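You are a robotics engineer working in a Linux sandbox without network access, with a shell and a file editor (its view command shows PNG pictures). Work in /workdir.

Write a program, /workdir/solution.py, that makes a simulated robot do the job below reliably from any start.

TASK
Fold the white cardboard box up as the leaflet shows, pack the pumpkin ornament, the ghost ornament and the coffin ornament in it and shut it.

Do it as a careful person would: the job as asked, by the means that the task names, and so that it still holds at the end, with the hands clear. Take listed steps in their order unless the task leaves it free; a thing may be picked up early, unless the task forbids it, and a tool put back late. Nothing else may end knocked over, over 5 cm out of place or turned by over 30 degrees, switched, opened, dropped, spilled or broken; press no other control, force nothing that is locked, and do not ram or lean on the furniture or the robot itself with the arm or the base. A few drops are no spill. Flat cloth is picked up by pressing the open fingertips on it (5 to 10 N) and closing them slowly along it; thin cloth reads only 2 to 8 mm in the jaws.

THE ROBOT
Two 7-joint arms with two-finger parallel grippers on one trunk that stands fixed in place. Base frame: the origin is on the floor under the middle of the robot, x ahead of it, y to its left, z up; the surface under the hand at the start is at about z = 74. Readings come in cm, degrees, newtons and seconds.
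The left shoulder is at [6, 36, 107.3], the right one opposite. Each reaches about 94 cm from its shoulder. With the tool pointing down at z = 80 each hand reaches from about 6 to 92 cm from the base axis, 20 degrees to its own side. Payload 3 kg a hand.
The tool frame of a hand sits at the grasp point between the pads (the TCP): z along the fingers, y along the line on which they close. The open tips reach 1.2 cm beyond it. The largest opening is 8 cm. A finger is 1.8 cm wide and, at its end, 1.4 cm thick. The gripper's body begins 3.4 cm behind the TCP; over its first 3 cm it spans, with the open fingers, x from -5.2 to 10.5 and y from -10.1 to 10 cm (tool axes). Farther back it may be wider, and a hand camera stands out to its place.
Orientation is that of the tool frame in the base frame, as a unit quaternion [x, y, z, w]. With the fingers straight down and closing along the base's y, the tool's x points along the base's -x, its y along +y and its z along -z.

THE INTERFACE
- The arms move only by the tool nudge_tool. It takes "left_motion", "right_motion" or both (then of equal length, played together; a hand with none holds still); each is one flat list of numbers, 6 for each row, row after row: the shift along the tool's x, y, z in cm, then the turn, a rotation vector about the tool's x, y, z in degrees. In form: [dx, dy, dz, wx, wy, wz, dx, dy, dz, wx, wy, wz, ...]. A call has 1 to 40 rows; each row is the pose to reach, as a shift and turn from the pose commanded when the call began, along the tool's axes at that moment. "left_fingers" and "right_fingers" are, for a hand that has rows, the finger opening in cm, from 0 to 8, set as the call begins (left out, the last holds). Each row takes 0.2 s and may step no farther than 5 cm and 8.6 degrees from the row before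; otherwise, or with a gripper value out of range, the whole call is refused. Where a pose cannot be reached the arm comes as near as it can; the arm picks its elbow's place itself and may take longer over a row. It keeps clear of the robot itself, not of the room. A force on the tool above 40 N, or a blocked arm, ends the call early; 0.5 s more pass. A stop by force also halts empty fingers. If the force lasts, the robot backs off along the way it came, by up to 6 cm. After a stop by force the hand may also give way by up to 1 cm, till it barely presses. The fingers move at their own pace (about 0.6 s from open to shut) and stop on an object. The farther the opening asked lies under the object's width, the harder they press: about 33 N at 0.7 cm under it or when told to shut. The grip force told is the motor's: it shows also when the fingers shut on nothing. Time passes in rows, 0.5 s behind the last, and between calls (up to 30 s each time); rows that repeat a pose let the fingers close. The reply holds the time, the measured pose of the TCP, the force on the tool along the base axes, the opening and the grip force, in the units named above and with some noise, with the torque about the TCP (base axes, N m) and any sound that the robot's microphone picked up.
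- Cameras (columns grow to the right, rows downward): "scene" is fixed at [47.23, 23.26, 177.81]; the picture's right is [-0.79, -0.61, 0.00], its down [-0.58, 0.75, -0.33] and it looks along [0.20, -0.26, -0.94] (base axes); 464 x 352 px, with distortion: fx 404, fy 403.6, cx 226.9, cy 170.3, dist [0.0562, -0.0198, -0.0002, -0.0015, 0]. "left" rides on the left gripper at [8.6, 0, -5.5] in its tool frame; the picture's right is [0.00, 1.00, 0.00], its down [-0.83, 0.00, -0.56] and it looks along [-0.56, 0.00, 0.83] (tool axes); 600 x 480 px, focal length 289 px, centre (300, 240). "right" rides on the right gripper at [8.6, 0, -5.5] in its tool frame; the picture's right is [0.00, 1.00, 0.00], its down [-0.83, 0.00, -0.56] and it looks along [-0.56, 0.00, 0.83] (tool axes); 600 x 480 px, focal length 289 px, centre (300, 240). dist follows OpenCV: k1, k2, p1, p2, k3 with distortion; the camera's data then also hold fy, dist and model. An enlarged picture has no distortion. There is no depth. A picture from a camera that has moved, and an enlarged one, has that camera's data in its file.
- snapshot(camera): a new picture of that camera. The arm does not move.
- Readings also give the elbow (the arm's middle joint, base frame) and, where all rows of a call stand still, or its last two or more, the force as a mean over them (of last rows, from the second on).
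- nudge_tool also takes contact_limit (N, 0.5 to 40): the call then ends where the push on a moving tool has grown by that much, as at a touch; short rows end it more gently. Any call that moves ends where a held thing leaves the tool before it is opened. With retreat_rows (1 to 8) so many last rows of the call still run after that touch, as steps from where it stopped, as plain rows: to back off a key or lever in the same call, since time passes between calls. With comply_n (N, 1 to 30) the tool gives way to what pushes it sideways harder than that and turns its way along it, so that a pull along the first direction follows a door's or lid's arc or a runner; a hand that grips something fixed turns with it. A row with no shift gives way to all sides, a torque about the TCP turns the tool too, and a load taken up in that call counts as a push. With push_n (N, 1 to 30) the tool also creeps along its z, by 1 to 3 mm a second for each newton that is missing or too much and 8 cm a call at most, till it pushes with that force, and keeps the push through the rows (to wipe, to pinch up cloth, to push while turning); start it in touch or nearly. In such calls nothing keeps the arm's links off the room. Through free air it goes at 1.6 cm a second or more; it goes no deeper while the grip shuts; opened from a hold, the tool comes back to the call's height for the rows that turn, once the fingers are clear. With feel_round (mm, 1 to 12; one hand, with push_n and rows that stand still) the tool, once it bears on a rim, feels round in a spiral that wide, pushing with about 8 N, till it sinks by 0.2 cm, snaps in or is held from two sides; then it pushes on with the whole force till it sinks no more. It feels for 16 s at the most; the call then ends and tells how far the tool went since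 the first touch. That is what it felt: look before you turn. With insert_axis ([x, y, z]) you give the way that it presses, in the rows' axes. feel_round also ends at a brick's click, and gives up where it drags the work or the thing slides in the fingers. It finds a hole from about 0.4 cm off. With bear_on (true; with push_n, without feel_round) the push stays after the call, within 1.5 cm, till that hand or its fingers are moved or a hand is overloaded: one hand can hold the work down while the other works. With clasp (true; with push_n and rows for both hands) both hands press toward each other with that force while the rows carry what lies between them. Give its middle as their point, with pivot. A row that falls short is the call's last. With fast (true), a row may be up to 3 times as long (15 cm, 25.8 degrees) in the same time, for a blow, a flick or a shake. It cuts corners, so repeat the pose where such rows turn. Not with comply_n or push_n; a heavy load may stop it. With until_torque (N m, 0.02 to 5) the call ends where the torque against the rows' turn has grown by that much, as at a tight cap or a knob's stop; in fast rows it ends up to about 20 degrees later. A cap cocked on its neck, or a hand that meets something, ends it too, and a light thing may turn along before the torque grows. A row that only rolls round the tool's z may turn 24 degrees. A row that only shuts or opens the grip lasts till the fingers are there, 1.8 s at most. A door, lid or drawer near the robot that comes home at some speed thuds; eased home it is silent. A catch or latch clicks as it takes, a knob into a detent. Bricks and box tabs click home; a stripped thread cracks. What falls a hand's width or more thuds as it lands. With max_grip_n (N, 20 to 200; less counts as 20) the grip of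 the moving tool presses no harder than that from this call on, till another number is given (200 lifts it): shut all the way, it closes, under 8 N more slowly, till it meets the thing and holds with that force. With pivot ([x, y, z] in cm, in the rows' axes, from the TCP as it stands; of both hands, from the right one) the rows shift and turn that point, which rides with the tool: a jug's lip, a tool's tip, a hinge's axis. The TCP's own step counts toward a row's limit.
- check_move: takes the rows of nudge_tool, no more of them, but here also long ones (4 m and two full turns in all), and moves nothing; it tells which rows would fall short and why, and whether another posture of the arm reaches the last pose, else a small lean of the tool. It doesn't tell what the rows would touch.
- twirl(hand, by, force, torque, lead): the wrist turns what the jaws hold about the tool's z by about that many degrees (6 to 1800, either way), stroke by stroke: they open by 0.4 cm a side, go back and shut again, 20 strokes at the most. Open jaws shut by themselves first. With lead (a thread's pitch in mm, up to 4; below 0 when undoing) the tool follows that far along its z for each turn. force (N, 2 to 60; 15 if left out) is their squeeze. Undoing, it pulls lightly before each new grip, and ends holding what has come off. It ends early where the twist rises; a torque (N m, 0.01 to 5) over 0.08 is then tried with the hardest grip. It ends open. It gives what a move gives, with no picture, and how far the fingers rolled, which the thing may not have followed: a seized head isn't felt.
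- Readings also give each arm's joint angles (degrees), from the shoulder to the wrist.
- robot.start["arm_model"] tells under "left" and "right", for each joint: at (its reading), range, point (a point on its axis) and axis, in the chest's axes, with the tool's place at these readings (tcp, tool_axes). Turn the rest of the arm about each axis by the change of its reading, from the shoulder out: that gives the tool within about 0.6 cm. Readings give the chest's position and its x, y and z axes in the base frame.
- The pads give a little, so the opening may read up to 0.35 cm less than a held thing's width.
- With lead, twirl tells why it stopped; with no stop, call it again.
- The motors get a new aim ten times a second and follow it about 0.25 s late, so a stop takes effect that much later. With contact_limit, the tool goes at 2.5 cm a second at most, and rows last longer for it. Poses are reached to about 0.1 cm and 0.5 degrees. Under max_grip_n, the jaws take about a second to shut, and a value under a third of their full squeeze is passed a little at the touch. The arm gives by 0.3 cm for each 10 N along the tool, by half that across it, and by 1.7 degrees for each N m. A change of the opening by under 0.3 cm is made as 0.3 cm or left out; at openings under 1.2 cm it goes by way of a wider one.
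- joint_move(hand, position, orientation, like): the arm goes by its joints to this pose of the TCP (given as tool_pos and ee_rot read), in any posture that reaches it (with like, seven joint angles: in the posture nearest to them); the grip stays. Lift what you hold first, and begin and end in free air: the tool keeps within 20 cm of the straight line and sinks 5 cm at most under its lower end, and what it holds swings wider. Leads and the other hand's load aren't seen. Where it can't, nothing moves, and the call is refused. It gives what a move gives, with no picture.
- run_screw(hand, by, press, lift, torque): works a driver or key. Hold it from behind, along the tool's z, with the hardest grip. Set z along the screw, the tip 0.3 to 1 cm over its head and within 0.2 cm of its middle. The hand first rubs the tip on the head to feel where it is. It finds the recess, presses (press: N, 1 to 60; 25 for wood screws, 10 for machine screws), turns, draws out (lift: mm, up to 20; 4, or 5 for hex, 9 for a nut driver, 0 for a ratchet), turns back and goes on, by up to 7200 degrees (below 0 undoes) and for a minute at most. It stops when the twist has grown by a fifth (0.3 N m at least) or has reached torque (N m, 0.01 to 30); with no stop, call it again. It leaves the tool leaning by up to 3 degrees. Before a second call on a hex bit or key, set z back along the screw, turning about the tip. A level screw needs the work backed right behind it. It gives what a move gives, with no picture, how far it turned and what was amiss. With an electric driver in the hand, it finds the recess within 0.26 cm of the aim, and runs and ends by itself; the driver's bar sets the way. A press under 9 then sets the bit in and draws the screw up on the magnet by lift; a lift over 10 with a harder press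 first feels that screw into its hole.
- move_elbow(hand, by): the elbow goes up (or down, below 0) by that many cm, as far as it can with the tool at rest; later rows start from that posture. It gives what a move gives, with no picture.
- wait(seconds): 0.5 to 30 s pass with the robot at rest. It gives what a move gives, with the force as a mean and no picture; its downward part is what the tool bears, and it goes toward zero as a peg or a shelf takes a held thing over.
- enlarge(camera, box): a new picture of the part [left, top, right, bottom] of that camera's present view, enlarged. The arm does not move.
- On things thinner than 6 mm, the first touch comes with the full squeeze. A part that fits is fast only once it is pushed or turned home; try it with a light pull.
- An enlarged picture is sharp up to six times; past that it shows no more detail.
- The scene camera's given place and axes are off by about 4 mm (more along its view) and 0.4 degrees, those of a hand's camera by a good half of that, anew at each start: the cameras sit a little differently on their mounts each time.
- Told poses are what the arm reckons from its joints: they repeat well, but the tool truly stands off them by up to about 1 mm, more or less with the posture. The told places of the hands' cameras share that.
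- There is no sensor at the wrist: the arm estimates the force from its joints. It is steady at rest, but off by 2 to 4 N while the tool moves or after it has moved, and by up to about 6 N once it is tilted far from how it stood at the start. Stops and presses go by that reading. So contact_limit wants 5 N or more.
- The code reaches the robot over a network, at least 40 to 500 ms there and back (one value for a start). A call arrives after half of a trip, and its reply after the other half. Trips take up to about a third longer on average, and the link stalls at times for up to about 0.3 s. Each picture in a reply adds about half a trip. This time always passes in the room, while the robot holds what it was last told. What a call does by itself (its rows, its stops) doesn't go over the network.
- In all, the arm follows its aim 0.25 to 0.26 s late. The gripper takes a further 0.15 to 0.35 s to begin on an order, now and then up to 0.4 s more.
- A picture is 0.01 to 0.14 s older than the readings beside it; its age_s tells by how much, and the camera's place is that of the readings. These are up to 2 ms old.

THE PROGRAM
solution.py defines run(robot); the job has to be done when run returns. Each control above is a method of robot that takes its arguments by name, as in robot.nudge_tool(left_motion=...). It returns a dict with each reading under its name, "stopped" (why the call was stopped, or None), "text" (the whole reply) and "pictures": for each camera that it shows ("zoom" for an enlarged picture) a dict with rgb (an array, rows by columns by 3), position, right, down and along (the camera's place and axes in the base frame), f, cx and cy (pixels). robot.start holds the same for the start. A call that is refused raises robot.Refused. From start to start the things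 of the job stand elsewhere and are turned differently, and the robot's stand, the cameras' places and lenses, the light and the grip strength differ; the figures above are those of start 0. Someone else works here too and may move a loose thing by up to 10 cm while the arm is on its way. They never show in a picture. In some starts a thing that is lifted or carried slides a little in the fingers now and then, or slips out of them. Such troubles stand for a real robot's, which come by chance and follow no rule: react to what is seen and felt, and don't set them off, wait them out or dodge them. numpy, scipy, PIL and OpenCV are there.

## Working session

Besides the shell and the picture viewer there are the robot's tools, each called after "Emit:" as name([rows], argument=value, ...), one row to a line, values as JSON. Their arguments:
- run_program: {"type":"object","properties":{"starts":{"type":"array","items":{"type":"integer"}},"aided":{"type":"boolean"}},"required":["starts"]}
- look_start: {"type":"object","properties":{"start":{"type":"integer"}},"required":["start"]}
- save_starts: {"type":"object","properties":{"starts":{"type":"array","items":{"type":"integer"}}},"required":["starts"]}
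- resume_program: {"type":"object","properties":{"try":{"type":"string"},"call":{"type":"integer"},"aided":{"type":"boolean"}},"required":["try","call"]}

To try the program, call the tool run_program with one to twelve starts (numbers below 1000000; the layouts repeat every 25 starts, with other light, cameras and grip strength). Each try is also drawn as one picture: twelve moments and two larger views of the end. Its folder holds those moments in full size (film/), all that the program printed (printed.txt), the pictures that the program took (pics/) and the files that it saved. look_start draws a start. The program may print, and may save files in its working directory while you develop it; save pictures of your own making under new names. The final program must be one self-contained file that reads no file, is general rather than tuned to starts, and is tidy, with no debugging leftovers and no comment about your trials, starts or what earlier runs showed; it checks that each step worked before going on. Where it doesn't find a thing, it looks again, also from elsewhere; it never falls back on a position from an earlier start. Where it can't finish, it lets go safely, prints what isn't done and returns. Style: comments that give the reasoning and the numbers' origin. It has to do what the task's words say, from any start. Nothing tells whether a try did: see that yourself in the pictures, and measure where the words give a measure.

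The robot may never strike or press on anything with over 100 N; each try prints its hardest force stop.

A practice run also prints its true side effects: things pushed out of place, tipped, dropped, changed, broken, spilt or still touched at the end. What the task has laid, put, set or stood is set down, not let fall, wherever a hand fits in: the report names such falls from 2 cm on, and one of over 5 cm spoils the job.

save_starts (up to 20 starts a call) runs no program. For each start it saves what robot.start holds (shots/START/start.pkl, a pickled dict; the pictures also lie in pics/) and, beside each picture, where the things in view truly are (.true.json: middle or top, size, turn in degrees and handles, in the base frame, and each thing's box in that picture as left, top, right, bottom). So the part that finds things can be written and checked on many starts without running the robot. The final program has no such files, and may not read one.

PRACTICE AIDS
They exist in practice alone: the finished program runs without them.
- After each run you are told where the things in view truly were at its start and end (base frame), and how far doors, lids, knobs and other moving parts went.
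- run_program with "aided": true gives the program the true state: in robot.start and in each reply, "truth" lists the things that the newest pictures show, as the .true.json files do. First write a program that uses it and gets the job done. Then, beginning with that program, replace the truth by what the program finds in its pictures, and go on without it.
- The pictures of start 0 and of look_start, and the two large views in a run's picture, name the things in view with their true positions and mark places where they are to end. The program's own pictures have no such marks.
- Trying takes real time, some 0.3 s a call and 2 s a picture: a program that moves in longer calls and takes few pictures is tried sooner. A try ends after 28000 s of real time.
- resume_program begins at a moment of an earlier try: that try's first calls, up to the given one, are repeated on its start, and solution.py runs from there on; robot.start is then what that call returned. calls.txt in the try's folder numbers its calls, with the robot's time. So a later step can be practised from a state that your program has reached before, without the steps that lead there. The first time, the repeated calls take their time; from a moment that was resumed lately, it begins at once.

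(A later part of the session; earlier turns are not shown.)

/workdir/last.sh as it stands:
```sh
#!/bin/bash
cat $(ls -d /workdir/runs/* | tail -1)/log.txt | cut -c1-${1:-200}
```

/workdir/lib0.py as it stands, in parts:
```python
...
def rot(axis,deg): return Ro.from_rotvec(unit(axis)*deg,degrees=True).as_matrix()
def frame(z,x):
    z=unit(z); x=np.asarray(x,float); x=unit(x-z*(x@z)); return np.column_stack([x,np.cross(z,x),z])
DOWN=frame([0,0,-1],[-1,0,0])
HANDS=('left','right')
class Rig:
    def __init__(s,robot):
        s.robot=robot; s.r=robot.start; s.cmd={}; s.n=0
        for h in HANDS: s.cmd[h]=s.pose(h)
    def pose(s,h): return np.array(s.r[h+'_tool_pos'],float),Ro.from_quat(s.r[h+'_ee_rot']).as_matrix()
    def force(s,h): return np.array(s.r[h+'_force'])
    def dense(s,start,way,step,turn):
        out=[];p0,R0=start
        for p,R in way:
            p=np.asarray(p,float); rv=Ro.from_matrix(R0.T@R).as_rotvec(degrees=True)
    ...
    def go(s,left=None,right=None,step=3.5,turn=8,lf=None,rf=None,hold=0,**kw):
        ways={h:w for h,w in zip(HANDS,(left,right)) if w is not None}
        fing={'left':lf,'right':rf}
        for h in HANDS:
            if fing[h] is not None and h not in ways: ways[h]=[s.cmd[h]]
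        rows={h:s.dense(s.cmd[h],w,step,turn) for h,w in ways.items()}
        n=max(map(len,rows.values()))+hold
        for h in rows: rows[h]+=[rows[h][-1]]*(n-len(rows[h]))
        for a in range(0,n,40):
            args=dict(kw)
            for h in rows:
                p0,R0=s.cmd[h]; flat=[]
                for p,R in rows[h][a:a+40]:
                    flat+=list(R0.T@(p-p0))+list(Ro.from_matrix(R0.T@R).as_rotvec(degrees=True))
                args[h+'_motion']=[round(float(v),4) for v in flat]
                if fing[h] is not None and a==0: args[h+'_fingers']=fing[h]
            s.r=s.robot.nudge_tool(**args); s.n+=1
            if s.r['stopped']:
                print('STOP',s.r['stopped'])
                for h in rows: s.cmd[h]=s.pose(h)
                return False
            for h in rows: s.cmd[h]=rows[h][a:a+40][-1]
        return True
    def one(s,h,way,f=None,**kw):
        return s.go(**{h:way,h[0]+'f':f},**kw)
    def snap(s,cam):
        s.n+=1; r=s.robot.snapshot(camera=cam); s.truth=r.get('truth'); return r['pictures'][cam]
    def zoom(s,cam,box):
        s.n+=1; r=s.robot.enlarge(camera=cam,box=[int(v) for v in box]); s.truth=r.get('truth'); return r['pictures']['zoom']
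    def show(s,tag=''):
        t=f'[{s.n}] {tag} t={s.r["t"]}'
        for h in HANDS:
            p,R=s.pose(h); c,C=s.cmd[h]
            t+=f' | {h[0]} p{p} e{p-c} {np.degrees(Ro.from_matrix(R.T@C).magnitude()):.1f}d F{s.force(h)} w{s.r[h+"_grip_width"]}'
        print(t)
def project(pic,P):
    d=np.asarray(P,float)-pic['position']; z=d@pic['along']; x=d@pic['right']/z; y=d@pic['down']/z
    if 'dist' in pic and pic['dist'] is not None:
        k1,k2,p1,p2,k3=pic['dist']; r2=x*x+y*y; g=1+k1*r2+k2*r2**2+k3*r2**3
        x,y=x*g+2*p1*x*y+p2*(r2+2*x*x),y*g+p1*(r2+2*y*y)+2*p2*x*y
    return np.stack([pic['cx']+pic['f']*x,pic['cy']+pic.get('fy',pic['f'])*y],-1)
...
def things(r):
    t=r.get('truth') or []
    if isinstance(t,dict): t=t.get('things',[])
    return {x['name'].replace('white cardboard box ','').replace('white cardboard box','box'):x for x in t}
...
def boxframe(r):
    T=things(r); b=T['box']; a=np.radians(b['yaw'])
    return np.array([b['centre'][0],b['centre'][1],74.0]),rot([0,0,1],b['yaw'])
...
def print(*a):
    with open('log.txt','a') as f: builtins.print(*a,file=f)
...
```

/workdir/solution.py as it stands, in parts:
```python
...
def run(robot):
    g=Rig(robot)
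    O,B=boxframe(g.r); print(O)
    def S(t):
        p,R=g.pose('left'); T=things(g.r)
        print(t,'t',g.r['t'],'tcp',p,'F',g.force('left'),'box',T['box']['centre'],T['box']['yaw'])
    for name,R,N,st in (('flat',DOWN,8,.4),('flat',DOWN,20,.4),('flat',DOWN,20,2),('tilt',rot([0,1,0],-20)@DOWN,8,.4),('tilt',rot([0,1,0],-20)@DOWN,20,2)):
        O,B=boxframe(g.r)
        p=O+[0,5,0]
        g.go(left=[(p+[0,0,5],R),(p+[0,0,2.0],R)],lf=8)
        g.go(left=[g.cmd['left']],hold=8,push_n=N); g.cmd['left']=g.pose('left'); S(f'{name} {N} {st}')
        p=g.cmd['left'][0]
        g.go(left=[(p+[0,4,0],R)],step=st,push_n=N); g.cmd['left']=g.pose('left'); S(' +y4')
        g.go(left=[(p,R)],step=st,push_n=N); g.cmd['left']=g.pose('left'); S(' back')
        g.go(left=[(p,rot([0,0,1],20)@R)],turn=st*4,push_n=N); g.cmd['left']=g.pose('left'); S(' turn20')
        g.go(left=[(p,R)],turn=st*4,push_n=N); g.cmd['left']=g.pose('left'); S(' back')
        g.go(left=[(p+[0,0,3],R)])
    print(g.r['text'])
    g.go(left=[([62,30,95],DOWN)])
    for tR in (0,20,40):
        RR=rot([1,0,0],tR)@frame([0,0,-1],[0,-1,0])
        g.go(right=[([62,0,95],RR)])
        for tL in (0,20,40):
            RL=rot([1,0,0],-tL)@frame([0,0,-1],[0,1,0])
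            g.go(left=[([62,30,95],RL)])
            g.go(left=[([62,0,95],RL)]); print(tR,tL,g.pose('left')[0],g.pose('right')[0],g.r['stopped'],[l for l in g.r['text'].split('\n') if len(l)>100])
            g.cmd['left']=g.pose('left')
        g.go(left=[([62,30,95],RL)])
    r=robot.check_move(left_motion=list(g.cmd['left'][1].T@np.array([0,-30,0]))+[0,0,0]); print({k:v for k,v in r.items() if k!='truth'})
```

```bash
cd /workdir; ./last.sh 700 | grep -v '^right_\|^left_\|^chest'
```

```text
[67.6  8.3 74. ]
flat 8 0.4 t 21.4 tcp [67.71 13.32 75.47] F [-0.3  1.6  7. ] box [67.7, 8.3, 74.1] -1.0
 +y4 t 24.1 tcp [67.7  17.14 75.46] F [-0.4 -6.1  7.8] box [67.7, 10.6, 74.1] -1.0
 back t 26.9 tcp [67.75 13.64 75.46] F [0.1 4.2 7.7] box [67.8, 8.5, 74.1] -1.0
 turn20 t 30.3 tcp [67.73 13.15 75.48] F [1.5 0.4 7.5] box [67.8, 8.3, 74.1] 0.0
 back t 33.8 tcp [67.66 13.3  75.46] F [ 2.9 -2.1  4.7] box [67.6, 8.3, 74.1] -2.0
flat 20 0.4 t 38.5 tcp [67.61 13.31 75.42] F [-7.1  3.3 21.1] box [67.8, 8.3, 74.1] -2.0
 +y4 t 41.3 tcp [67.74 16.84 75.44] F [ -1.  -10.2  21.6] box [68.0, 11.1, 74.1] -1.0
 back t 43.9 tcp [67.73 14.23 75.44] F [-0.3  9.8 20. ] box [68.0, 9.4, 74.1] -1.0
 turn20 t 47.2 tcp [67.69 12.93 75.44] F [ 1.3  3.6 20.5] box [68.4, 8.7, 74.1] 4.0
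 back t 50.4 tcp [67.51 13.11 75.45] F [-0.9 -1.7 18.8] box [68.3, 8.8, 74.1] 2.0
STOP stopped in row 2 (left hand): the force on the tool passed its limit at 102 N (the readings are from after the stop); the commanded pose is now the measured one
flat 20 2 t 55.3 tcp [67.92 13.95 75.45] F [-5.2  3.4 20.8] box [68.2, 8.8, 74.1] 2.0
 +y4 t 56.4 tcp [68.08 17.44 75.46] F [ 0.1 -9.3 19.1] box [68.5, 11.5, 74.1] 2.0
 back t 57.6 tcp [68.04 14.9  75.46] F [-0.4 10.2 20.2] box [68.6, 9.6, 74.1] 3.0
 turn20 t 59.0 tcp [67.99 13.58 75.47] F [ 2.2  4.  19.6] box [68.4, 9.1, 74.1] 5.0
 back t 60.3 tcp [67.79 13.73 75.45] F [-1.6 -3.6 17.7] box [68.3, 9.1, 74.1] 3.0
tilt 8 0.4 t 65.7 tcp [68.02 14.41 75.66] F [1.4 2.2 9.2] box [68.3, 9.1, 74.1] 3.0
 +y4 t 68.4 tcp [67.94 18.1  75.66] F [ 0.8 -6.   7.9] box [68.4, 12.0, 74.1] 3.0
 back t 71.2 tcp [68.05 14.8  75.69] F [0.6 6.3 8.8] box [68.6, 9.5, 74.1] 3.0
 turn20 t 74.5 tcp [68.15 14.31 75.66] F [2.9 0.9 8.6] box [68.5, 9.0, 74.1] 6.0
 back t 77.9 tcp [67.84 14.24 75.68] F [-0.3  0.8  7.8] box [68.4, 9.1, 74.1] 5.0
STOP stopped in row 2 (left hand): the force on the tool passed its limit at 47 N (the readings are from after the stop); the commanded pose is now the measured one
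tilt 20 2 t 82.8 tcp [68.52 14.24 75.66] F [-7.   2.6 18.2] box [68.7, 9.1, 74.1] 5.0
 +y4 t 83.9 tcp [68.75 17.88 75.68] F [ 1.7 -8.9 15.4] box [68.9, 11.9, 74.1] 4.0
 back t 85.1 tcp [68.81 15.04 75.67] F [ 0.8 10.8 21.2] box [69.1, 9.6, 74.1] 5.0
 turn20 t 86.5 tcp [68.61 14.02 75.68] F [ 2.7  6.8 24.5] box [69.2, 8.9, 74.1] 9.0
 back t 87.8 tcp [68.33 13.84 75.66] F [-0.3 -2.1 21.5] box [68.9, 8.8, 74.1] 7.0
t: 88.8
left joints allow a turn about the tool's z of: [280.0, -140.0]
stops so far: 2, the hardest at 102 N
0 0 [61.97  9.7  93.69] [62.11 -0.56 94.83] None ['left hand out of reach, approached as far as the arm can: row 7 (row 7: the arm would meet the other arm; short by 2.2 cm and 0.0 degrees)']
STOP stopped in row 9 (left hand): the force on the tool passed its limit at 47 N (the readings are from after the stop) (hand on the other arm); the commanded pose is now the measured one
0 20 [62.46  6.08 94.87] [62.67 -2.09 94.69] stopped in row 9 (left hand): the force on the tool passed its limit at 47 N (the readings are from after the stop) (hand on the other arm); the commanded pose is now the measured one ['left hand out of reach, approached as far as the arm can: row 8 (row 8: the arm would meet the other arm; short by 1.4 cm and 0.0 degrees)', 'stopped in row 9 (left hand): the force on the tool passed its limit at 47 N (the readings are from after the stop) (hand on the other arm); the commanded pose is now the measured one']
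STOP stopped in row 9 (left hand): the force on the tool passed its limit at 40 N (the readings are from after the stop) (hand on the other arm); the commanded pose is now the measured one
0 40 [62.7   1.52 95.06] [63.35 -3.84 94.6 ] stopped in row 9 (left hand): the force on the tool passed its limit at 40 N (the readings are from after the stop) (hand on the other arm); the commanded pose is now the measured one ['stopped in row 9 (left hand): the force on the tool passed its limit at 40 N (the readings are from after the stop) (hand on the other arm); the commanded pose is now the measured one']
STOP stopped in row 9 (right hand): the force on the tool passed its limit at 45 N (the readings are from after the stop) (hand on the other arm); the commanded pose is now the measured one
20 0 [62.6   1.64 94.85] [64.08 -5.71 94.55] stopped in row 9 (right hand): the force on the tool passed its limit at 45 N (the readings are from after the stop) (hand on the other arm); the commanded pose is now the measured one ['stopped in row 9 (right hand): the force on the tool passed its limit at 45 N (the readings are from after the stop) (hand on the other arm); the commanded pose is now the measured one']
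20 20 [62.12  0.15 94.89] [64.16 -5.83 94.58] None []
20 40 [62.05 -0.04 95.  ] [64.14 -5.77 94.51] None []
40 0 [61.97  0.12 95.19] [64.07 -5.76 94.53] None []
40 20 [61.99 -0.06 94.89] [64.08 -5.75 94.6 ] None []
40 40 [62.04 -0.19 94.95] [64.09 -5.76 94.6 ] None []
{'stopped': None, 'text': 'every row is in reach', 'every row is in reach': '', 'pictures': {}}
```

```bash
cd /workdir
python3 - <<'E'
s=open('lib0.py').read()
s=s.replace("""            for h in rows: s.cmd[h]=rows[h][a:a+40][-1]
""","""            for h in rows: s.cmd[h]=rows[h][a:a+40][-1]
            short=[l for l in s.r['text'].split('\\n') if 'out of reach' in l]
            if short:
                print('SHORT',short)
                for h in rows:
                    if any(l.startswith(h) for l in short): s.cmd[h]=s.pose(h)
                return False
""")
s=s.replace("    def one(","""    def sync(s,h): s.cmd[h]=s.pose(h)
    def one(""")
open('lib0.py','w').write(s)
E
cat > e4.py <<'E'
def run(robot):
    g=Rig(robot)
    O,B=boxframe(g.r); print(O)
    W=lambda p:O+B@np.array(p,float)
    RL=B@frame([0,0,-1],[1,0,0])
    def S(t):
        p,R=g.pose('right'); T=things(g.r)
        print(t,'t',g.r['t'],'tcp',B.T@(p-O),'F',g.force('right'),'Fh',g.force('left'),'box',T['box']['centre'],T['box']['yaw'],T['box']['tilt'],'LS',T['left side']['now'] if 'left side' in T else None,'lfe',T['left front ear']['now'] if 'left front ear' in T else None)
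    R=B@DOWN
    g.go(left=[(W([4,2.5,10]),B@frame([0,0,-1],[.1,1,0])),(W([4,2.5,8]),RL),(W([4,2.5,2.5]),RL)],lf=8); g.show()
    g.go(left=[(W([4,2.5,1.7]),RL)],step=.4)
    g.go(left=[g.cmd['left']],hold=8,push_n=15,bear_on=True)
    g.go(right=[(W([-16,-4,10]),R)],rf=0)
    O,B=boxframe(g.r); R=B@DOWN
    L=lambda x,z:(W([x-.9,-4,z+1.18]),R)
    g.go(right=[L(-13.5,1)]); g.show()
    g.go(right=[L(-13.,.06)],step=.3)
    for x in (-12.6,-12.4,-12.3,-12.2,-12.1):
        ok=g.go(right=[L(x,.06)],step=.1,hold=2); S(f' x{x}')
        if not ok or abs(g.force('right')[0])>5: break
    for dx,dz in ((.05,.2),(.15,.5),(.4,1),(.9,1.5),(2,1.8)):
        g.go(right=[L(x+dx,dz)],step=.1,hold=2); S(f' z{dz}')
    g.go(right=[L(-11.5,1.3)],step=.5,hold=2); S('back')
    for x,z in ((-9.5,2),(-8.7,2.5),(-7.8,3),(-7,3.3),(-6,3.3),(-5,3.3),(-4.3,3)):
        g.go(right=[L(x,z)],step=.4,hold=2); S(f'push {x}')
        g.go(right=[L(-11.5,1.5)],step=1,hold=1); S('   back')
    for i in range(3):
        g.r=robot.wait(seconds=10); S('wait')
    g.snap('left'); g.snap('right')
E
cat lib0.py e4.py > solution.py
```

```text
(no output)
```

Emit:
resume_program(try="006_start13", call=10, aided=true)

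```text
start 13: the program ran to its end; ended at 89 s after 32 calls; force stops 0; side effects: order box is still touched; picture: runs/011_start13/film.png
truly, at the start (base frame, cm): white cardboard box middle [71.7, 7.2, 74.1], turned 1.0 degrees; pumpkin ornament middle [60.6, -19.1, 75.8], turned -83.0 degrees; white cardboard box inside top [71.7, 7.4, 74.3], turned 1.0 degrees; ghost ornament middle [69.2, -18.1, 75.8], turned -83.0 degrees; coffin ornament middle [77.9, -17.0, 75.8], turned -83.0 degrees; white cardboard box left back ear middle [61.5, 17.7, 74.1], turned to 0.0 degrees (shut 90.0, open 0.0); ornament board middle [69.2, -18.1, 74.4], turned -83.0 degrees; white cardboard box left lid wing middle [62.4, 28.2, 74.1], turned to 0.0 degrees (shut 90.0, open 0.0); white cardboard box left side middle [61.6, 7.1, 74.1], turned to -0.0 degrees (shut 90.0, open 0.0); white cardboard box back wall middle [71.6, 17.9, 74.1], turned to -0.0 degrees (shut 90.0, open 0.0); white cardboard box lid middle [71.5, 28.0, 74.1], turned to 0.0 degrees (shut 90.0, open 0.0); white cardboard box left front ear middle [61.7, -3.6, 74.1], turned to -0.0 degrees (shut 90.0, open 0.0); pumpkin lid middle [78.6, -36.5, 77.7], turned -90.0 degrees; white cardboard box inner wall middle [71.8, -8.9, 74.1], turned to 0.0 degrees (shut 90.0, open 0.0); white cardboard box wall top middle [71.8, -6.2, 74.1], turned to -0.0 degrees (shut 90.0, open 0.0); white cardboard box front wall middle [71.8, -3.4, 74.1], turned to -0.0 degrees (shut 90.0, open 0.0)
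truly, at the end (base frame, cm): white cardboard box middle [67.8, 8.3, 74.1], turned -1.0 degrees; pumpkin ornament middle [60.6, -19.1, 75.8], turned -83.0 degrees; white cardboard box inside top [67.8, 8.4, 74.3], turned -1.0 degrees; ghost ornament middle [69.2, -18.1, 75.8], turned -83.0 degrees; coffin ornament middle [77.9, -17.0, 75.8], turned -83.0 degrees; white cardboard box right side middle [77.9, 8.1, 74.2], turned to 0.0 degrees (shut 90.0, open 0.0); white cardboard box back wall middle [68.0, 18.9, 74.1], turned to 0.0 degrees (shut 90.0, open 0.0); white cardboard box right back ear middle [78.1, 18.6, 74.2], turned to 0.0 degrees (shut 90.0, open 0.0); white cardboard box left side middle [57.7, 8.4, 74.2], turned to 0.0 degrees (shut 90.0, open 0.0); white cardboard box left front ear middle [57.5, -2.3, 74.2], turned to 0.0 degrees (shut 90.0, open 0.0); white cardboard box front wall middle [67.6, -2.4, 74.2], turned to 0.0 degrees (shut 90.0, open 0.0); white cardboard box right front ear middle [77.7, -2.7, 74.2], turned to 0.0 degrees (shut 90.0, open 0.0); white cardboard box left back ear middle [57.9, 19.0, 74.2], turned to 0.0 degrees (shut 90.0, open 0.0); white cardboard box wall top middle [67.5, -5.2, 74.2], turned to -0.0 degrees (shut 90.0, open 0.0); white cardboard box lid middle [68.2, 29.0, 74.2], turned to -0.0 degrees (shut 90.0, open 0.0); white cardboard box inner wall middle [67.5, -7.9, 74.2], turned to -0.0 degrees (shut 90.0, open 0.0)
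truly, parts that move: white cardboard box left back ear turns from 90 (shut) to 0 (open) degrees: 0 at the start, 0 to 0 on the way, 0 at the end; white cardboard box left lid wing turns from 90 (shut) to 0 (open) degrees: 0 at the start, 0 to 0 on the way, 0 at the end; white cardboard box left side turns from 90 (shut) to 0 (open) degrees: -0 at the start, -0 to -0 on the way, 0 at the end; white cardboard box back wall turns from 90 (shut) to 0 (open) degrees: -0 at the start, -0 to -0 on the way, 0 at the end; white cardboard box lid turns from 90 (shut) to 0 (open) degrees: 0 at the start, 0 to 0 on the way, -0 at the end; white cardboard box left front ear turns from 90 (shut) to 0 (open) degrees: -0 at the start, -0 to -0 on the way, 0 at the end; white cardboard box inner wall turns from 90 (shut) to 0 (open) degrees: 0 at the start, 0 to 0 on the way, -0 at the end; white cardboard box wall top turns from 90 (shut) to 0 (open) degrees: -0 at the start, -0 to -0 on the way, -0 at the end
```

```bash
cd /workdir; ./last.sh
```

```text
[67.6  8.3 74. ]
[1]  t=22.7 | l p[71.63 10.73 76.48] e[-0.01  0.   -0.02] 0.2d F[0.9 0.  0.7] w8.01 | r p[ 54.96 -30.   100.06] e[-0.02  0.    0.01] 0.0d F[ 1.6 -0.5  0.4] w8.01
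SHORT ['right hand out of reach, approached as far as the arm can: row 1 (row 1: the arm would meet the other arm; short by 1.2 cm and 0.0 degrees)']
[5]  t=30.4 | l p[71.73 10.71 75.47] e[ 0.09 -0.02 -0.23] 0.1d F[-3.4  0.7 14.8] w7.99 | r p[51.86  4.56 82.55] e[0. 0. 0.] 0.0d F[0.8 0.2 1.1] w0.0
SHORT ['right hand out of reach, approached as far as the arm can: row 2 (row 2: the arm would meet the other arm; short by 0.5 cm and 0.0 degrees)']
SHORT ['right hand out of reach, approached as far as the arm can: row 4 (row 4: the arm would meet the other arm; short by 0.4 cm and 0.0 degrees)']
 x-12.6 t 33.1 tcp [-15.77  -4.03   8.56] F [0.8 0.1 1. ] Fh [-2.9  0.7 14.4] box [67.7, 8.3, 74.1] -1.0 0 LS 0.0 lfe 0.0
SHORT ['right hand out of reach, approached as far as the arm can: row 4 (row 4: the arm would meet the other arm; short by 0.4 cm and 0.0 degrees)']
 z0.2 t 34.7 tcp [-15.77  -4.03   8.56] F [0.9 0.1 1. ] Fh [-2.6  0.6 14.3] box [67.7, 8.3, 74.1] -1.0 0 LS 0.0 lfe 0.0
SHORT ['right hand out of reach, approached as far as the arm can: row 4 (row 4: the arm would meet the other arm; short by 0.4 cm and 0.0 degrees)']
 z0.5 t 36.3 tcp [-15.77  -4.03   8.56] F [0.9 0.2 1. ] Fh [-2.5  0.6 14.4] box [67.7, 8.3, 74.1] -1.0 0 LS 0.0 lfe 0.0
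SHORT ['right hand out of reach, approached as far as the arm can: row 4 (row 4: the arm would meet the other arm; short by 0.4 cm and 0.0 degrees)']
 z1 t 37.9 tcp [-15.77  -4.03   8.55] F [0.8 0.2 1. ] Fh [-2.5  0.5 14.2] box [67.7, 8.3, 74.1] -1.0 0 LS 0.0 lfe 0.0
SHORT ['right hand out of reach, approached as far as the arm can: row 4 (row 4: the arm would meet the other arm; short by 0.4 cm and 0.0 degrees)']
 z1.5 t 39.4 tcp [-15.77  -4.03   8.55] F [0.8 0.1 1. ] Fh [-2.3  0.4 14.2] box [67.7, 8.3, 74.1] -1.0 0 LS 0.0 lfe 0.0
SHORT ['right hand out of reach, approached as far as the arm can: row 3 (row 3: the arm would meet the other arm; short by 0.3 cm and 0.0 degrees)']
 z1.8 t 40.8 tcp [-15.77  -4.03   8.56] F [0.9 0.2 1. ] Fh [-2.2  0.5 14.1] box [67.8, 8.3, 74.1] -1.0 0 LS 0.0 lfe 0.0
SHORT ['right hand out of reach, approached as far as the arm can: row 1 (row 1: the arm would meet the other arm; short by 0.5 cm and 0.0 degrees)']
back t 41.8 tcp [-15.77  -4.03   8.55] F [0.9 0.2 1. ] Fh [-2.1  0.4 14. ] box [67.8, 8.3, 74.1] -1.0 0 LS 0.0 lfe 0.0
SHORT ['right hand out of reach, approached as far as the arm can: row 1 (row 1: the arm would meet the other arm; short by 0.4 cm and 0.0 degrees)']
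push -9.5 t 42.7 tcp [-15.77  -4.03   8.56] F [0.8 0.2 1. ] Fh [-2.1  0.4 14. ] box [67.8, 8.3, 74.1] -1.0 0 LS 0.0 lfe 0.0
SHORT ['right hand out of reach, approached as far as the arm can: row 1 (row 1: the arm would meet the other arm; short by 1.0 cm and 0.0 degrees)']
   back t 43.7 tcp [-15.77  -4.03   8.55] F [0.8 0.2 1.1] Fh [-1.9  0.4 14.1] box [67.8, 8.3, 74.1] -1.0 0 LS 0.0 lfe 0.0
SHORT ['right hand out of reach, approached as far as the arm can: row 1 (row 1: the arm would meet the other arm; short by 0.4 cm and 0.0 degrees)']
push -8.7 t 44.6 tcp [-15.77  -4.03   8.56] F [0.8 0.2 1.1] Fh [-1.8  0.4 14. ] box [67.8, 8.3, 74.1] -1.0 0 LS 0.0 lfe 0.0
SHORT ['right hand out of reach, approached as far as the arm can: row 1 (row 1: the arm would meet the other arm; short by 1.0 cm and 0.0 degrees)']
   back t 45.6 tcp [-15.77  -4.03   8.55] F [0.9 0.2 1. ] Fh [-1.8  0.3 14. ] box [67.8, 8.3, 74.1] -1.0 0 LS 0.0 lfe 0.0
SHORT ['right hand out of reach, approached as far as the arm can: row 1 (row 1: the arm would meet the other arm; short by 0.4 cm and 0.0 degrees)']
push -7.8 t 46.5 tcp [-15.77  -4.03   8.55] F [0.8 0.2 1.1] Fh [-1.8  0.3 14. ] box [67.8, 8.3, 74.1] -1.0 0 LS 0.0 lfe 0.0
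SHORT ['right hand out of reach, approached as far as the arm can: row 1 (row 1: the arm would meet the other arm; short by 1.0 cm and 0.0 degrees)']
   back t 47.5 tcp [-15.77  -4.03   8.55] F [0.8 0.2 1. ] Fh [-1.7  0.3 14. ] box [67.8, 8.3, 74.1] -1.0 0 LS 0.0 lfe 0.0
SHORT ['right hand out of reach, approached as far as the arm can: row 1 (row 1: the arm would meet the other arm; short by 0.4 cm and 0.0 degrees)']
push -7 t 48.6 tcp [-15.77  -4.03   8.55] F [0.9 0.1 1. ] Fh [-1.7  0.3 14. ] box [67.8, 8.3, 74.1] -1.0 0 LS 0.0 lfe 0.0
SHORT ['right hand out of reach, approached as far as the arm can: row 1 (row 1: the arm would meet the other arm; short by 1.0 cm and 0.0 degrees)']
   back t 49.6 tcp [-15.77  -4.03   8.55] F [0.8 0.1 1.1] Fh [-1.7  0.3 13.9] box [67.8, 8.3, 74.1] -1.0 0 LS 0.0 lfe 0.0
SHORT ['right hand out of reach, approached as far as the arm can: row 1 (row 1: the arm would meet the other arm; short by 0.4 cm and 0.0 degrees)']
push -6 t 50.5 tcp [-15.77  -4.03   8.55] F [0.9 0.1 0.9] Fh [-1.5  0.2 14. ] box [67.8, 8.3, 74.1] -1.0 0 LS 0.0 lfe 0.0
SHORT ['right hand out of reach, approached as far as the arm can: row 1 (row 1: the arm would meet the other arm; short by 1.0 cm and 0.0 degrees)']
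   back t 51.5 tcp [-15.77  -4.03   8.55] F [0.9 0.2 1. ] Fh [-1.5  0.2 14. ] box [67.8, 8.3, 74.1] -1.0 0 LS 0.0 lfe 0.0
SHORT ['right hand out of reach, approached as far as the arm can: row 1 (row 1: the arm would meet the other arm; short by 0.4 cm and 0.0 degrees)']
push -5 t 52.5 tcp [-15.77  -4.03   8.55] F [0.8 0.1 1. ] Fh [-1.4  0.1 13.9] box [67.8, 8.3, 74.1] -1.0 0 LS 0.0 lfe 0.0
SHORT ['right hand out of reach, approached as far as the arm can: row 1 (row 1: the arm would meet the other arm; short by 1.0 cm and 0.0 degrees)']
   back t 53.4 tcp [-15.77  -4.03   8.55] F [0.8 0.1 1. ] Fh [-1.4  0.2 13.8] box [67.8, 8.3, 74.1] -1.0 0 LS 0.0 lfe 0.0
SHORT ['right hand out of reach, approached as far as the arm can: row 1 (row 1: the arm would meet the other arm; short by 0.4 cm and 0.0 degrees)']
push -4.3 t 54.5 tcp [-15.77  -4.03   8.55] F [0.8 0.1 1. ] Fh [-1.3  0.1 13.9] box [67.8, 8.3, 74.1] -1.0 0 LS 0.0 lfe 0.0
SHORT ['right hand out of reach, approached as far as the arm can: row 1 (row 1: the arm would meet the other arm; short by 1.0 cm and 0.0 degrees)']
   back t 55.4 tcp [-15.77  -4.03   8.55] F [0.8 0.1 1. ] Fh [-1.3  0.2 14. ] box [67.8, 8.3, 74.1] -1.0 0 LS 0.0 lfe 0.0
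wait t 66.1 tcp [-15.77  -4.03   8.55] F [0.8 0.1 1.1] Fh [-1.   0.  13.8] box [67.8, 8.3, 74.1] -1.0 0 LS 0.0 lfe 0.0
wait t 76.9 tcp [-15.77  -4.02   8.56] F [0.9 0.1 1. ] Fh [ 0.1  0.1 15.3] box [67.8, 8.3, 74.1] -1.0 0 LS 0.0 lfe 0.0
wait t 87.7 tcp [-15.77  -4.02   8.55] F [0.9 0.2 1. ] Fh [ 0.2 -0.1 15.2] box [67.8, 8.3, 74.1] -1.0 0 LS 0.0 lfe 0.0
```

```bash
cd /workdir
python3 - <<'E'
s=open('lib0.py').read()
s=s.replace("""                print('SHORT',short)
""","""                print('SHORT',short)
                if s.strict: s.show(); raise SystemError('short')
""").replace("class Rig:","class Rig:\n    strict=True")
open('lib0.py','w').write(s)
s=open('e4.py').read()
s=s.replace("RL=B@frame([0,0,-1],[1,0,0])","RL=B@rot([1,0,0],-40)@frame([0,0,-1],[0,1,0])")
s=s.replace("""[(W([4,2.5,10]),B@frame([0,0,-1],[.1,1,0])),(W([4,2.5,8]),RL),(W([4,2.5,2.5]),RL)],lf=8)""","[(W([4,5,10]),RL),(W([4,5,2.5]),RL)],lf=5)")
s=s.replace("W([4,2.5,1.7])","W([4,5,1.9])").replace("R=B@DOWN","R=B@rot([1,0,0],15)@DOWN")
s=s.replace("W([x-.9,-4,z+1.18])","W([x-.9,-3,z+1.49])").replace("-16,-4,10","-16,-3,10")
open('e4.py','w').write(s)
E
cat lib0.py e4.py > solution.py
```

```text
(no output)
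```

Emit:
resume_program(try="006_start13", call=10, aided=true)

```text
start 13: the program ran to its end; ended at 126 s after 36 calls; force stops 0; side effects: order box lid is still touched; picture: runs/012_start13/film.png
truly, at the start (base frame, cm): white cardboard box middle [71.7, 7.2, 74.1], turned 1.0 degrees; pumpkin ornament middle [60.6, -19.1, 75.8], turned -83.0 degrees; white cardboard box inside top [71.7, 7.4, 74.3], turned 1.0 degrees; ghost ornament middle [69.2, -18.1, 75.8], turned -83.0 degrees; coffin ornament middle [77.9, -17.0, 75.8], turned -83.0 degrees; white cardboard box left back ear middle [61.5, 17.7, 74.1], turned to 0.0 degrees (shut 90.0, open 0.0); ornament board middle [69.2, -18.1, 74.4], turned -83.0 degrees; white cardboard box left lid wing middle [62.4, 28.2, 74.1], turned to 0.0 degrees (shut 90.0, open 0.0); white cardboard box left side middle [61.6, 7.1, 74.1], turned to -0.0 degrees (shut 90.0, open 0.0); white cardboard box back wall middle [71.6, 17.9, 74.1], turned to -0.0 degrees (shut 90.0, open 0.0); white cardboard box lid middle [71.5, 28.0, 74.1], turned to 0.0 degrees (shut 90.0, open 0.0); white cardboard box left front ear middle [61.7, -3.6, 74.1], turned to -0.0 degrees (shut 90.0, open 0.0); pumpkin lid middle [78.6, -36.5, 77.7], turned -90.0 degrees; white cardboard box inner wall middle [71.8, -8.9, 74.1], turned to 0.0 degrees (shut 90.0, open 0.0); white cardboard box wall top middle [71.8, -6.2, 74.1], turned to -0.0 degrees (shut 90.0, open 0.0); white cardboard box front wall middle [71.8, -3.4, 74.1], turned to -0.0 degrees (shut 90.0, open 0.0)
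truly, at the end (base frame, cm): white cardboard box middle [69.4, 8.3, 74.2], turned 3.0 degrees; pumpkin ornament middle [60.6, -19.1, 75.8], turned -83.0 degrees; white cardboard box inside top [69.4, 8.5, 74.3], turned 3.0 degrees; ghost ornament middle [69.2, -18.1, 75.8], turned -83.0 degrees; coffin ornament middle [77.9, -17.0, 75.8], turned -83.0 degrees; white cardboard box left side middle [59.3, 7.8, 74.2], turned to 0.3 degrees (shut 90.0, open 0.0); white cardboard box back wall middle [68.8, 18.9, 74.1], turned to -0.0 degrees (shut 90.0, open 0.0); white cardboard box right side middle [79.5, 8.9, 74.2], turned to 0.0 degrees (shut 90.0, open 0.0); white cardboard box right back ear middle [78.9, 19.4, 74.2], turned to 0.9 degrees (shut 90.0, open 0.0); white cardboard box left front ear middle [59.9, -3.0, 74.2], turned to 0.1 degrees (shut 90.0, open 0.0); white cardboard box left back ear middle [58.8, 18.3, 74.2], turned to 1.0 degrees (shut 90.0, open 0.0); white cardboard box front wall middle [70.0, -2.3, 74.2], turned to 0.1 degrees (shut 90.0, open 0.0); white cardboard box lid middle [68.3, 29.0, 74.1], turned to 0.0 degrees (shut 90.0, open 0.0); white cardboard box right front ear middle [80.1, -1.8, 74.2], turned to 0.2 degrees (shut 90.0, open 0.0); white cardboard box right lid wing middle [77.3, 29.8, 74.2], turned to 0.1 degrees (shut 90.0, open 0.0); white cardboard box wall top middle [70.2, -5.1, 74.2], turned to -0.1 degrees (shut 90.0, open 0.0)
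truly, parts that move: white cardboard box left back ear turns from 90 (shut) to 0 (open) degrees: 0 at the start, 0 to 3.5 on the way, 1 at the end; white cardboard box left lid wing turns from 90 (shut) to 0 (open) degrees: 0 at the start, 0 to 0 on the way, 0 at the end; white cardboard box left side turns from 90 (shut) to 0 (open) degrees: -0 at the start, -0 to 7 on the way, 0.3 at the end; white cardboard box back wall turns from 90 (shut) to 0 (open) degrees: -0 at the start, -0 to 4.1 on the way, -0 at the end; white cardboard box lid turns from 90 (shut) to 0 (open) degrees: 0 at the start, 0 to 1.7 on the way, 0 at the end; white cardboard box left front ear turns from 90 (shut) to 0 (open) degrees: -0 at the start, -0 to 0.1 on the way, 0.1 at the end; white cardboard box inner wall turns from 90 (shut) to 0 (open) degrees: 0 at the start, -0.1 to 0 on the way, -0.1 at the end; white cardboard box wall top turns from 90 (shut) to 0 (open) degrees: -0 at the start, -0.1 to -0 on the way, -0.1 at the end
```

```bash
cd /workdir; ./last.sh
```

```text
[67.6  8.3 74. ]
[1]  t=20.7 | l p[71.71 13.26 76.53] e[0.02 0.03 0.03] 0.3d F[-0.2  1.   4.1] w4.99 | r p[ 54.97 -30.02 100.05] e[-0.01 -0.02  0.  ] 0.0d F[ 1.3 -0.2  0.9] w8.01
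[5]  t=30.5 | l p[71.86 13.13 75.98] e[ 0.17 -0.1   0.08] 2.6d F[-2.8  5.9 14.7] w4.99 | r p[53.25  5.53 76.48] e[ 0.   -0.02 -0.01] 0.3d F[-0.3 -0.4 -0.2] w0.0
 x-12.6 t 34.0 tcp [-13.47  -3.01   1.53] F [0.9 0.5 1. ] Fh [-2.9  5.9 14.6] box [67.7, 8.3, 74.2] -1.0 0 LS 0.0 lfe 0.0
 x-12.4 t 35.6 tcp [-13.37  -2.98   1.51] F [-1.9  0.4  0.6] Fh [-2.   5.4 14.5] box [67.8, 8.3, 74.2] -1.0 0 LS -0.0 lfe 0.0
 x-12.3 t 37.0 tcp [-13.26  -3.01   1.53] F [-4.  -1.   2.5] Fh [-1.6  5.3 14.4] box [67.9, 8.2, 74.2] -1.0 0 LS -0.0 lfe 0.0
 x-12.2 t 38.3 tcp [-13.17  -3.05   1.54] F [-4.4 -2.5  2.9] Fh [-1.1  5.3 14.3] box [67.9, 8.2, 74.2] -1.0 0 LS -0.0 lfe 0.0
 x-12.1 t 39.7 tcp [-13.12  -3.07   1.54] F [-4.9 -3.   2.6] Fh [-0.8  5.3 14.2] box [68.0, 8.2, 74.2] 0.0 0 LS -0.0 lfe 0.0
 z0.2 t 41.3 tcp [-13.04  -3.1    1.55] F [-3.4 -2.5 -0.7] Fh [-0.5  5.3 14.2] box [68.0, 8.2, 74.2] 0.0 0 LS 0.2 lfe 0.0
 z0.5 t 43.3 tcp [-12.96  -3.13   1.83] F [-4.3 -3.2 -0.8] Fh [-0.2  5.1 14.2] box [68.1, 8.2, 74.3] 0.0 1 LS 0.9 lfe 0.0
 z1 t 45.6 tcp [-12.78  -3.14   2.29] F [-6.1 -4.2 -0.8] Fh [ 1.1  5.1 14.3] box [68.2, 8.2, 74.6] 0.0 2 LS 2.5 lfe 0.0
 z1.5 t 48.4 tcp [-12.29  -3.23   2.76] F [-8.4 -6.3 -0.5] Fh [ 3.   6.  13.6] box [68.6, 8.3, 74.7] 1.0 3 LS 5.4 lfe 0.0
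 z1.8 t 52.0 tcp [-11.17  -3.4    3.06] F [-8.8 -8.  -1.1] Fh [ 5.1  8.2 13.1] box [69.5, 8.5, 74.8] 3.0 4 LS 7.0 lfe 0.0
back t 53.7 tcp [-12.35  -3.03   2.74] F [1.9 0.7 0.4] Fh [ 3.4  7.2 13. ] box [69.5, 8.4, 74.2] 3.0 0 LS 0.3 lfe 0.1
push -9.5 t 56.1 tcp [-10.37  -3.01   3.43] F [-0.7  0.8  0.4] Fh [ 3.4  7.  13. ] box [69.5, 8.4, 74.2] 3.0 0 LS 0.3 lfe 0.1
   back t 57.7 tcp [-12.34  -2.95   2.99] F [ 1.1 -0.4 -0.4] Fh [ 3.6  6.9 12.9] box [69.5, 8.4, 74.2] 3.0 0 LS 0.3 lfe 0.1
push -8.7 t 60.4 tcp [-9.55 -3.03  3.92] F [0.8 0.2 0.9] Fh [ 3.3  7.  13. ] box [69.5, 8.3, 74.2] 3.0 0 LS 0.3 lfe 0.1
   back t 62.0 tcp [-12.34  -2.94   2.95] F [ 0.2 -1.  -0.1] Fh [ 3.2  7.1 13. ] box [69.5, 8.3, 74.2] 3.0 0 LS 0.3 lfe 0.1
push -7.8 t 65.2 tcp [-8.66 -2.99  4.43] F [ 0.7 -0.6  0.1] Fh [ 3.2  6.9 13. ] box [69.4, 8.3, 74.2] 3.0 0 LS 0.3 lfe 0.1
   back t 66.9 tcp [-12.34  -3.01   2.97] F [ 0.  -1.   0.6] Fh [ 3.3  6.9 13.1] box [69.4, 8.3, 74.2] 3.0 0 LS 0.3 lfe 0.1
push -7 t 70.7 tcp [-7.9  -3.04  4.73] F [ 0.6 -0.1  0.9] Fh [ 3.2  6.8 13.1] box [69.4, 8.3, 74.2] 3.0 0 LS 0.3 lfe 0.1
   back t 72.7 tcp [-12.35  -2.99   3.  ] F [ 0.6  0.  -0.5] Fh [ 3.1  6.9 13.1] box [69.4, 8.3, 74.2] 3.0 0 LS 0.3 lfe 0.1
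push -6 t 76.8 tcp [-6.88 -3.02  4.71] F [ 0.2 -0.2  0.2] Fh [ 3.1  6.8 13.1] box [69.4, 8.3, 74.2] 3.0 0 LS 0.3 lfe 0.1
   back t 79.0 tcp [-12.36  -3.     2.97] F [ 1.7 -0.9  0.2] Fh [ 3.   6.8 13.1] box [69.4, 8.3, 74.2] 3.0 0 LS 0.3 lfe 0.1
push -5 t 83.5 tcp [-5.89 -3.04  4.76] F [0.1 0.  0.5] Fh [ 3.   6.7 13.1] box [69.4, 8.3, 74.2] 3.0 0 LS 0.3 lfe 0.1
   back t 85.8 tcp [-12.39  -3.01   2.93] F [1.  1.8 1.2] Fh [ 2.8  6.6 13.2] box [69.4, 8.3, 74.2] 3.0 0 LS 0.3 lfe 0.1
push -4.3 t 90.8 tcp [-5.14 -3.03  4.39] F [0.8 0.6 0.9] Fh [ 3.   6.5 13.1] box [69.4, 8.3, 74.2] 3.0 0 LS 0.3 lfe 0.1
   back t 93.3 tcp [-12.34  -3.01   3.  ] F [ 0.6 -0.8  1.2] Fh [ 3.1  6.5 13. ] box [69.4, 8.3, 74.2] 3.0 0 LS 0.3 lfe 0.1
wait t 104.1 tcp [-12.34  -3.01   3.01] F [ 0.7 -0.8  1.3] Fh [ 2.8  6.4 13.1] box [69.4, 8.3, 74.2] 3.0 0 LS 0.3 lfe 0.1
wait t 114.9 tcp [-12.34  -3.01   3.01] F [ 0.6 -0.8  1.3] Fh [ 2.6  6.3 13.1] box [69.4, 8.3, 74.2] 3.0 0 LS 0.3 lfe 0.1
wait t 125.6 tcp [-12.35  -3.01   3.01] F [ 0.6 -0.8  1.3] Fh [ 2.5  6.2 13.1] box [69.4, 8.3, 74.2] 3.0 0 LS 0.3 lfe 0.1
```

```bash
cd /workdir
python3 - <<'E'
s=open('e4.py').read()
s=s.replace("frame([0,0,-1],[0,1,0])","frame([0,0,-1],[0,-1,0])")
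s=s.replace("""        print(t,'t',g.r['t'],'tcp',B.T@(p-O),'F',g.force('right'),'Fh',g.force('left'),'box',T['box']['centre'],T['box']['yaw'],T['box']['tilt'],'LS',T['left side']['now'] if 'left side' in T else None,'lfe',T['left front ear']['now'] if 'left front ear' in T else None)""",
"""        print(t,'F',g.force('right'),'box',T['box']['centre'],T['box']['yaw'],T['box']['tilt'],'LS',T['left side']['now'] if 'left side' in T else None)""")
s=s.replace("g.go(right=[L(-11.5,1.3)],step=.5,hold=2); S('back')","")
s=s.replace("(-9.5,2),(-8.7,2.5)","(-9.2,1.8),(-8.5,2.2)").replace("L(-11.5,1.5)","L(-11.,.5)")
s=s.replace("g.go(right=[L(x,z)],step=.4,hold=2)","g.go(right=[L(-10,1),L(x,z)] if x>-9 else [L(x,z)],step=.4,hold=2)")
open('e4.py','w').write(s)
E
cat lib0.py e4.py > solution.py
```

```text
(no output)
```

Emit:
resume_program(try="006_start13", call=10, aided=true)

```text
start 13: the program ran to its end; ended at 123 s after 35 calls; force stops 0; side effects: order box is still touched; picture: runs/013_start13/film.png
truly, at the start (base frame, cm): white cardboard box middle [71.7, 7.2, 74.1], turned 1.0 degrees; pumpkin ornament middle [60.6, -19.1, 75.8], turned -83.0 degrees; white cardboard box inside top [71.7, 7.4, 74.3], turned 1.0 degrees; ghost ornament middle [69.2, -18.1, 75.8], turned -83.0 degrees; coffin ornament middle [77.9, -17.0, 75.8], turned -83.0 degrees; white cardboard box left back ear middle [61.5, 17.7, 74.1], turned to 0.0 degrees (shut 90.0, open 0.0); ornament board middle [69.2, -18.1, 74.4], turned -83.0 degrees; white cardboard box left lid wing middle [62.4, 28.2, 74.1], turned to 0.0 degrees (shut 90.0, open 0.0); white cardboard box left side middle [61.6, 7.1, 74.1], turned to -0.0 degrees (shut 90.0, open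 0.0); white cardboard box back wall middle [71.6, 17.9, 74.1], turned to -0.0 degrees (shut 90.0, open 0.0); white cardboard box lid middle [71.5, 28.0, 74.1], turned to 0.0 degrees (shut 90.0, open 0.0); white cardboard box left front ear middle [61.7, -3.6, 74.1], turned to -0.0 degrees (shut 90.0, open 0.0); pumpkin lid middle [78.6, -36.5, 77.7], turned -90.0 degrees; white cardboard box inner wall middle [71.8, -8.9, 74.1], turned to 0.0 degrees (shut 90.0, open 0.0); white cardboard box wall top middle [71.8, -6.2, 74.1], turned to -0.0 degrees (shut 90.0, open 0.0); white cardboard box front wall middle [71.8, -3.4, 74.1], turned to -0.0 degrees (shut 90.0, open 0.0)
truly, at the end (base frame, cm): white cardboard box middle [69.7, 8.1, 74.1], turned 6.0 degrees; pumpkin ornament middle [60.6, -19.1, 75.8], turned -83.0 degrees; white cardboard box inside top [69.7, 8.3, 74.3], turned 6.0 degrees; ghost ornament middle [69.2, -18.1, 75.8], turned -83.0 degrees; coffin ornament middle [77.9, -17.0, 75.8], turned -83.0 degrees; white cardboard box left side middle [59.6, 7.1, 74.3], turned to 3.5 degrees (shut 90.0, open 0.0); white cardboard box back wall middle [68.6, 18.7, 74.2], turned to 0.0 degrees (shut 90.0, open 0.0); white cardboard box right side middle [79.7, 9.1, 74.2], turned to 0.1 degrees (shut 90.0, open 0.0); white cardboard box right back ear middle [78.7, 19.6, 74.2], turned to 0.2 degrees (shut 90.0, open 0.0); white cardboard box left front ear middle [60.7, -3.6, 74.3], turned to -0.0 degrees (shut 90.0, open 0.0); white cardboard box left back ear middle [58.6, 17.6, 74.3], turned to 0.0 degrees (shut 90.0, open 0.0); white cardboard box front wall middle [70.7, -2.5, 74.2], turned to 0.0 degrees (shut 90.0, open 0.0); white cardboard box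 right front ear middle [80.8, -1.6, 74.2], turned to 0.0 degrees (shut 90.0, open 0.0); white cardboard box lid middle [67.6, 28.7, 74.2], turned to -0.0 degrees (shut 90.0, open 0.0); white cardboard box wall top middle [71.0, -5.2, 74.2], turned to -0.0 degrees (shut 90.0, open 0.0); white cardboard box right lid wing middle [76.6, 30.0, 74.2], turned to 0.0 degrees (shut 90.0, open 0.0)
truly, parts that move: white cardboard box left back ear turns from 90 (shut) to 0 (open) degrees: 0 at the start, 0 to 0 on the way, 0 at the end; white cardboard box left lid wing turns from 90 (shut) to 0 (open) degrees: 0 at the start, 0 to 0 on the way, 0 at the end; white cardboard box left side turns from 90 (shut) to 0 (open) degrees: -0 at the start, -0 to 16.8 on the way, 3.5 at the end; white cardboard box back wall turns from 90 (shut) to 0 (open) degrees: -0 at the start, -0 to -0 on the way, 0 at the end; white cardboard box lid turns from 90 (shut) to 0 (open) degrees: 0 at the start, 0 to 0 on the way, -0 at the end; white cardboard box left front ear turns from 90 (shut) to 0 (open) degrees: -0 at the start, -0 to -0 on the way, -0 at the end; white cardboard box inner wall turns from 90 (shut) to 0 (open) degrees: 0 at the start, 0 to 0 on the way, -0 at the end; white cardboard box wall top turns from 90 (shut) to 0 (open) degrees: -0 at the start, -0 to -0 on the way, -0 at the end
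```

```bash
cd /workdir; ./last.sh
```

```text
[67.6  8.3 74. ]
[1]  t=20.5 | l p[71.74 13.27 76.52] e[0.05 0.04 0.02] 0.1d F[-0.4  2.3  0. ] w4.99 | r p[ 54.96 -30.01 100.06] e[-0.02 -0.01  0.01] 0.0d F[ 1.1 -0.6  0.4] w8.01
[5]  t=29.0 | l p[71.9  12.74 75.72] e[ 0.21 -0.49 -0.18] 0.2d F[-2.   6.7 13.9] w4.99 | r p[53.41  5.14 76.45] e[ 0.06 -0.01 -0.04] 0.1d F[0.1 0.  0.8] w0.0
 x-12.6 F [0.2 0.1 0.3] box [67.8, 7.9, 74.1] -1.0 0 LS 0.0
 x-12.4 F [-2.2  0.4  0. ] box [67.9, 7.8, 74.1] -1.0 0 LS 0.0
 x-12.3 F [-3.   0.4  0.2] box [67.9, 7.8, 74.1] -1.0 0 LS 0.0
 x-12.2 F [-3.8 -0.6 -0.3] box [67.9, 7.8, 74.1] 0.0 0 LS 0.0
 x-12.1 F [-5.2 -0.4  0.8] box [68.0, 7.7, 74.1] 0.0 0 LS 0.0
 z0.2 F [-6.1 -0.6 -0.5] box [68.0, 7.7, 74.1] 0.0 0 LS 0.0
 z0.5 F [-4.8  0.3 -1.4] box [68.0, 7.7, 74.1] 0.0 0 LS 3.2
 z1 F [-7.2 -1.  -2. ] box [68.1, 7.7, 74.1] 0.0 0 LS 9.3
 z1.5 F [-10.6  -5.   -1.9] box [68.3, 7.7, 74.1] 1.0 0 LS 13.3
 z1.8 F [-12.2  -6.9   0.4] box [69.2, 8.1, 74.1] 3.0 0 LS 16.8
push -9.2 F [-11.6  -7.1   0.8] box [69.9, 8.4, 74.1] 6.0 0 LS 15.8
   back F [0.4 1.1 0.7] box [69.8, 8.3, 74.1] 6.0 0 LS 3.5
push -8.5 F [ 0.6  0.2 -0.2] box [69.8, 8.3, 74.1] 6.0 0 LS 3.5
   back F [-0.1 -0.6  0.6] box [69.8, 8.3, 74.1] 6.0 0 LS 3.5
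push -7.8 F [0.8 0.5 0. ] box [69.7, 8.2, 74.1] 6.0 0 LS 3.5
   back F [ 0.2 -1.1  0.8] box [69.7, 8.2, 74.1] 6.0 0 LS 3.5
push -7 F [ 1.2  1.3 -0.3] box [69.7, 8.2, 74.1] 6.0 0 LS 3.5
   back F [0.3 0.6 0.5] box [69.7, 8.2, 74.1] 6.0 0 LS 3.5
push -6 F [-0.1  0.6  0.7] box [69.7, 8.2, 74.1] 6.0 0 LS 3.5
   back F [ 0.9 -0.7 -0.6] box [69.7, 8.2, 74.1] 6.0 0 LS 3.5
push -5 F [-0.3 -0.2  0.9] box [69.7, 8.2, 74.1] 6.0 0 LS 3.5
   back F [ 1.7 -0.2  1.2] box [69.7, 8.2, 74.1] 6.0 0 LS 3.5
push -4.3 F [ 0.4  1.4 -0.2] box [69.7, 8.1, 74.1] 6.0 0 LS 3.5
   back F [1.  0.4 0.5] box [69.7, 8.1, 74.1] 6.0 0 LS 3.5
wait F [0.9 0.3 0.6] box [69.7, 8.1, 74.1] 6.0 0 LS 3.5
wait F [1.  0.2 0.7] box [69.7, 8.1, 74.1] 6.0 0 LS 3.5
wait F [0.8 0.2 0.6] box [69.7, 8.1, 74.1] 6.0 0 LS 3.5
```

```bash
cd /workdir
cat > e6.py <<'E'
def run(robot):
    g=Rig(robot)
    O,B=boxframe(g.r)
    for y in (-13,0,13,26):
        R=frame([0,0,-1],[-1,0,0])@rot([0,1,0],34)
        c=O+B@np.array([0,y,32.])
        g.one('left',[(c-R@np.array([8.6,0,-5.5]),R)])
        p=g.snap('left'); u=project(p,O+B@np.array([0,y,0]))
        for dy in (-65,65): g.zoom('left',[u[0]-90,u[1]+dy-72,u[0]+90,u[1]+dy+72])
    print(O,g.truth)
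E
cat lib0.py e6.py > solution.py
```

```text
(no output)
```

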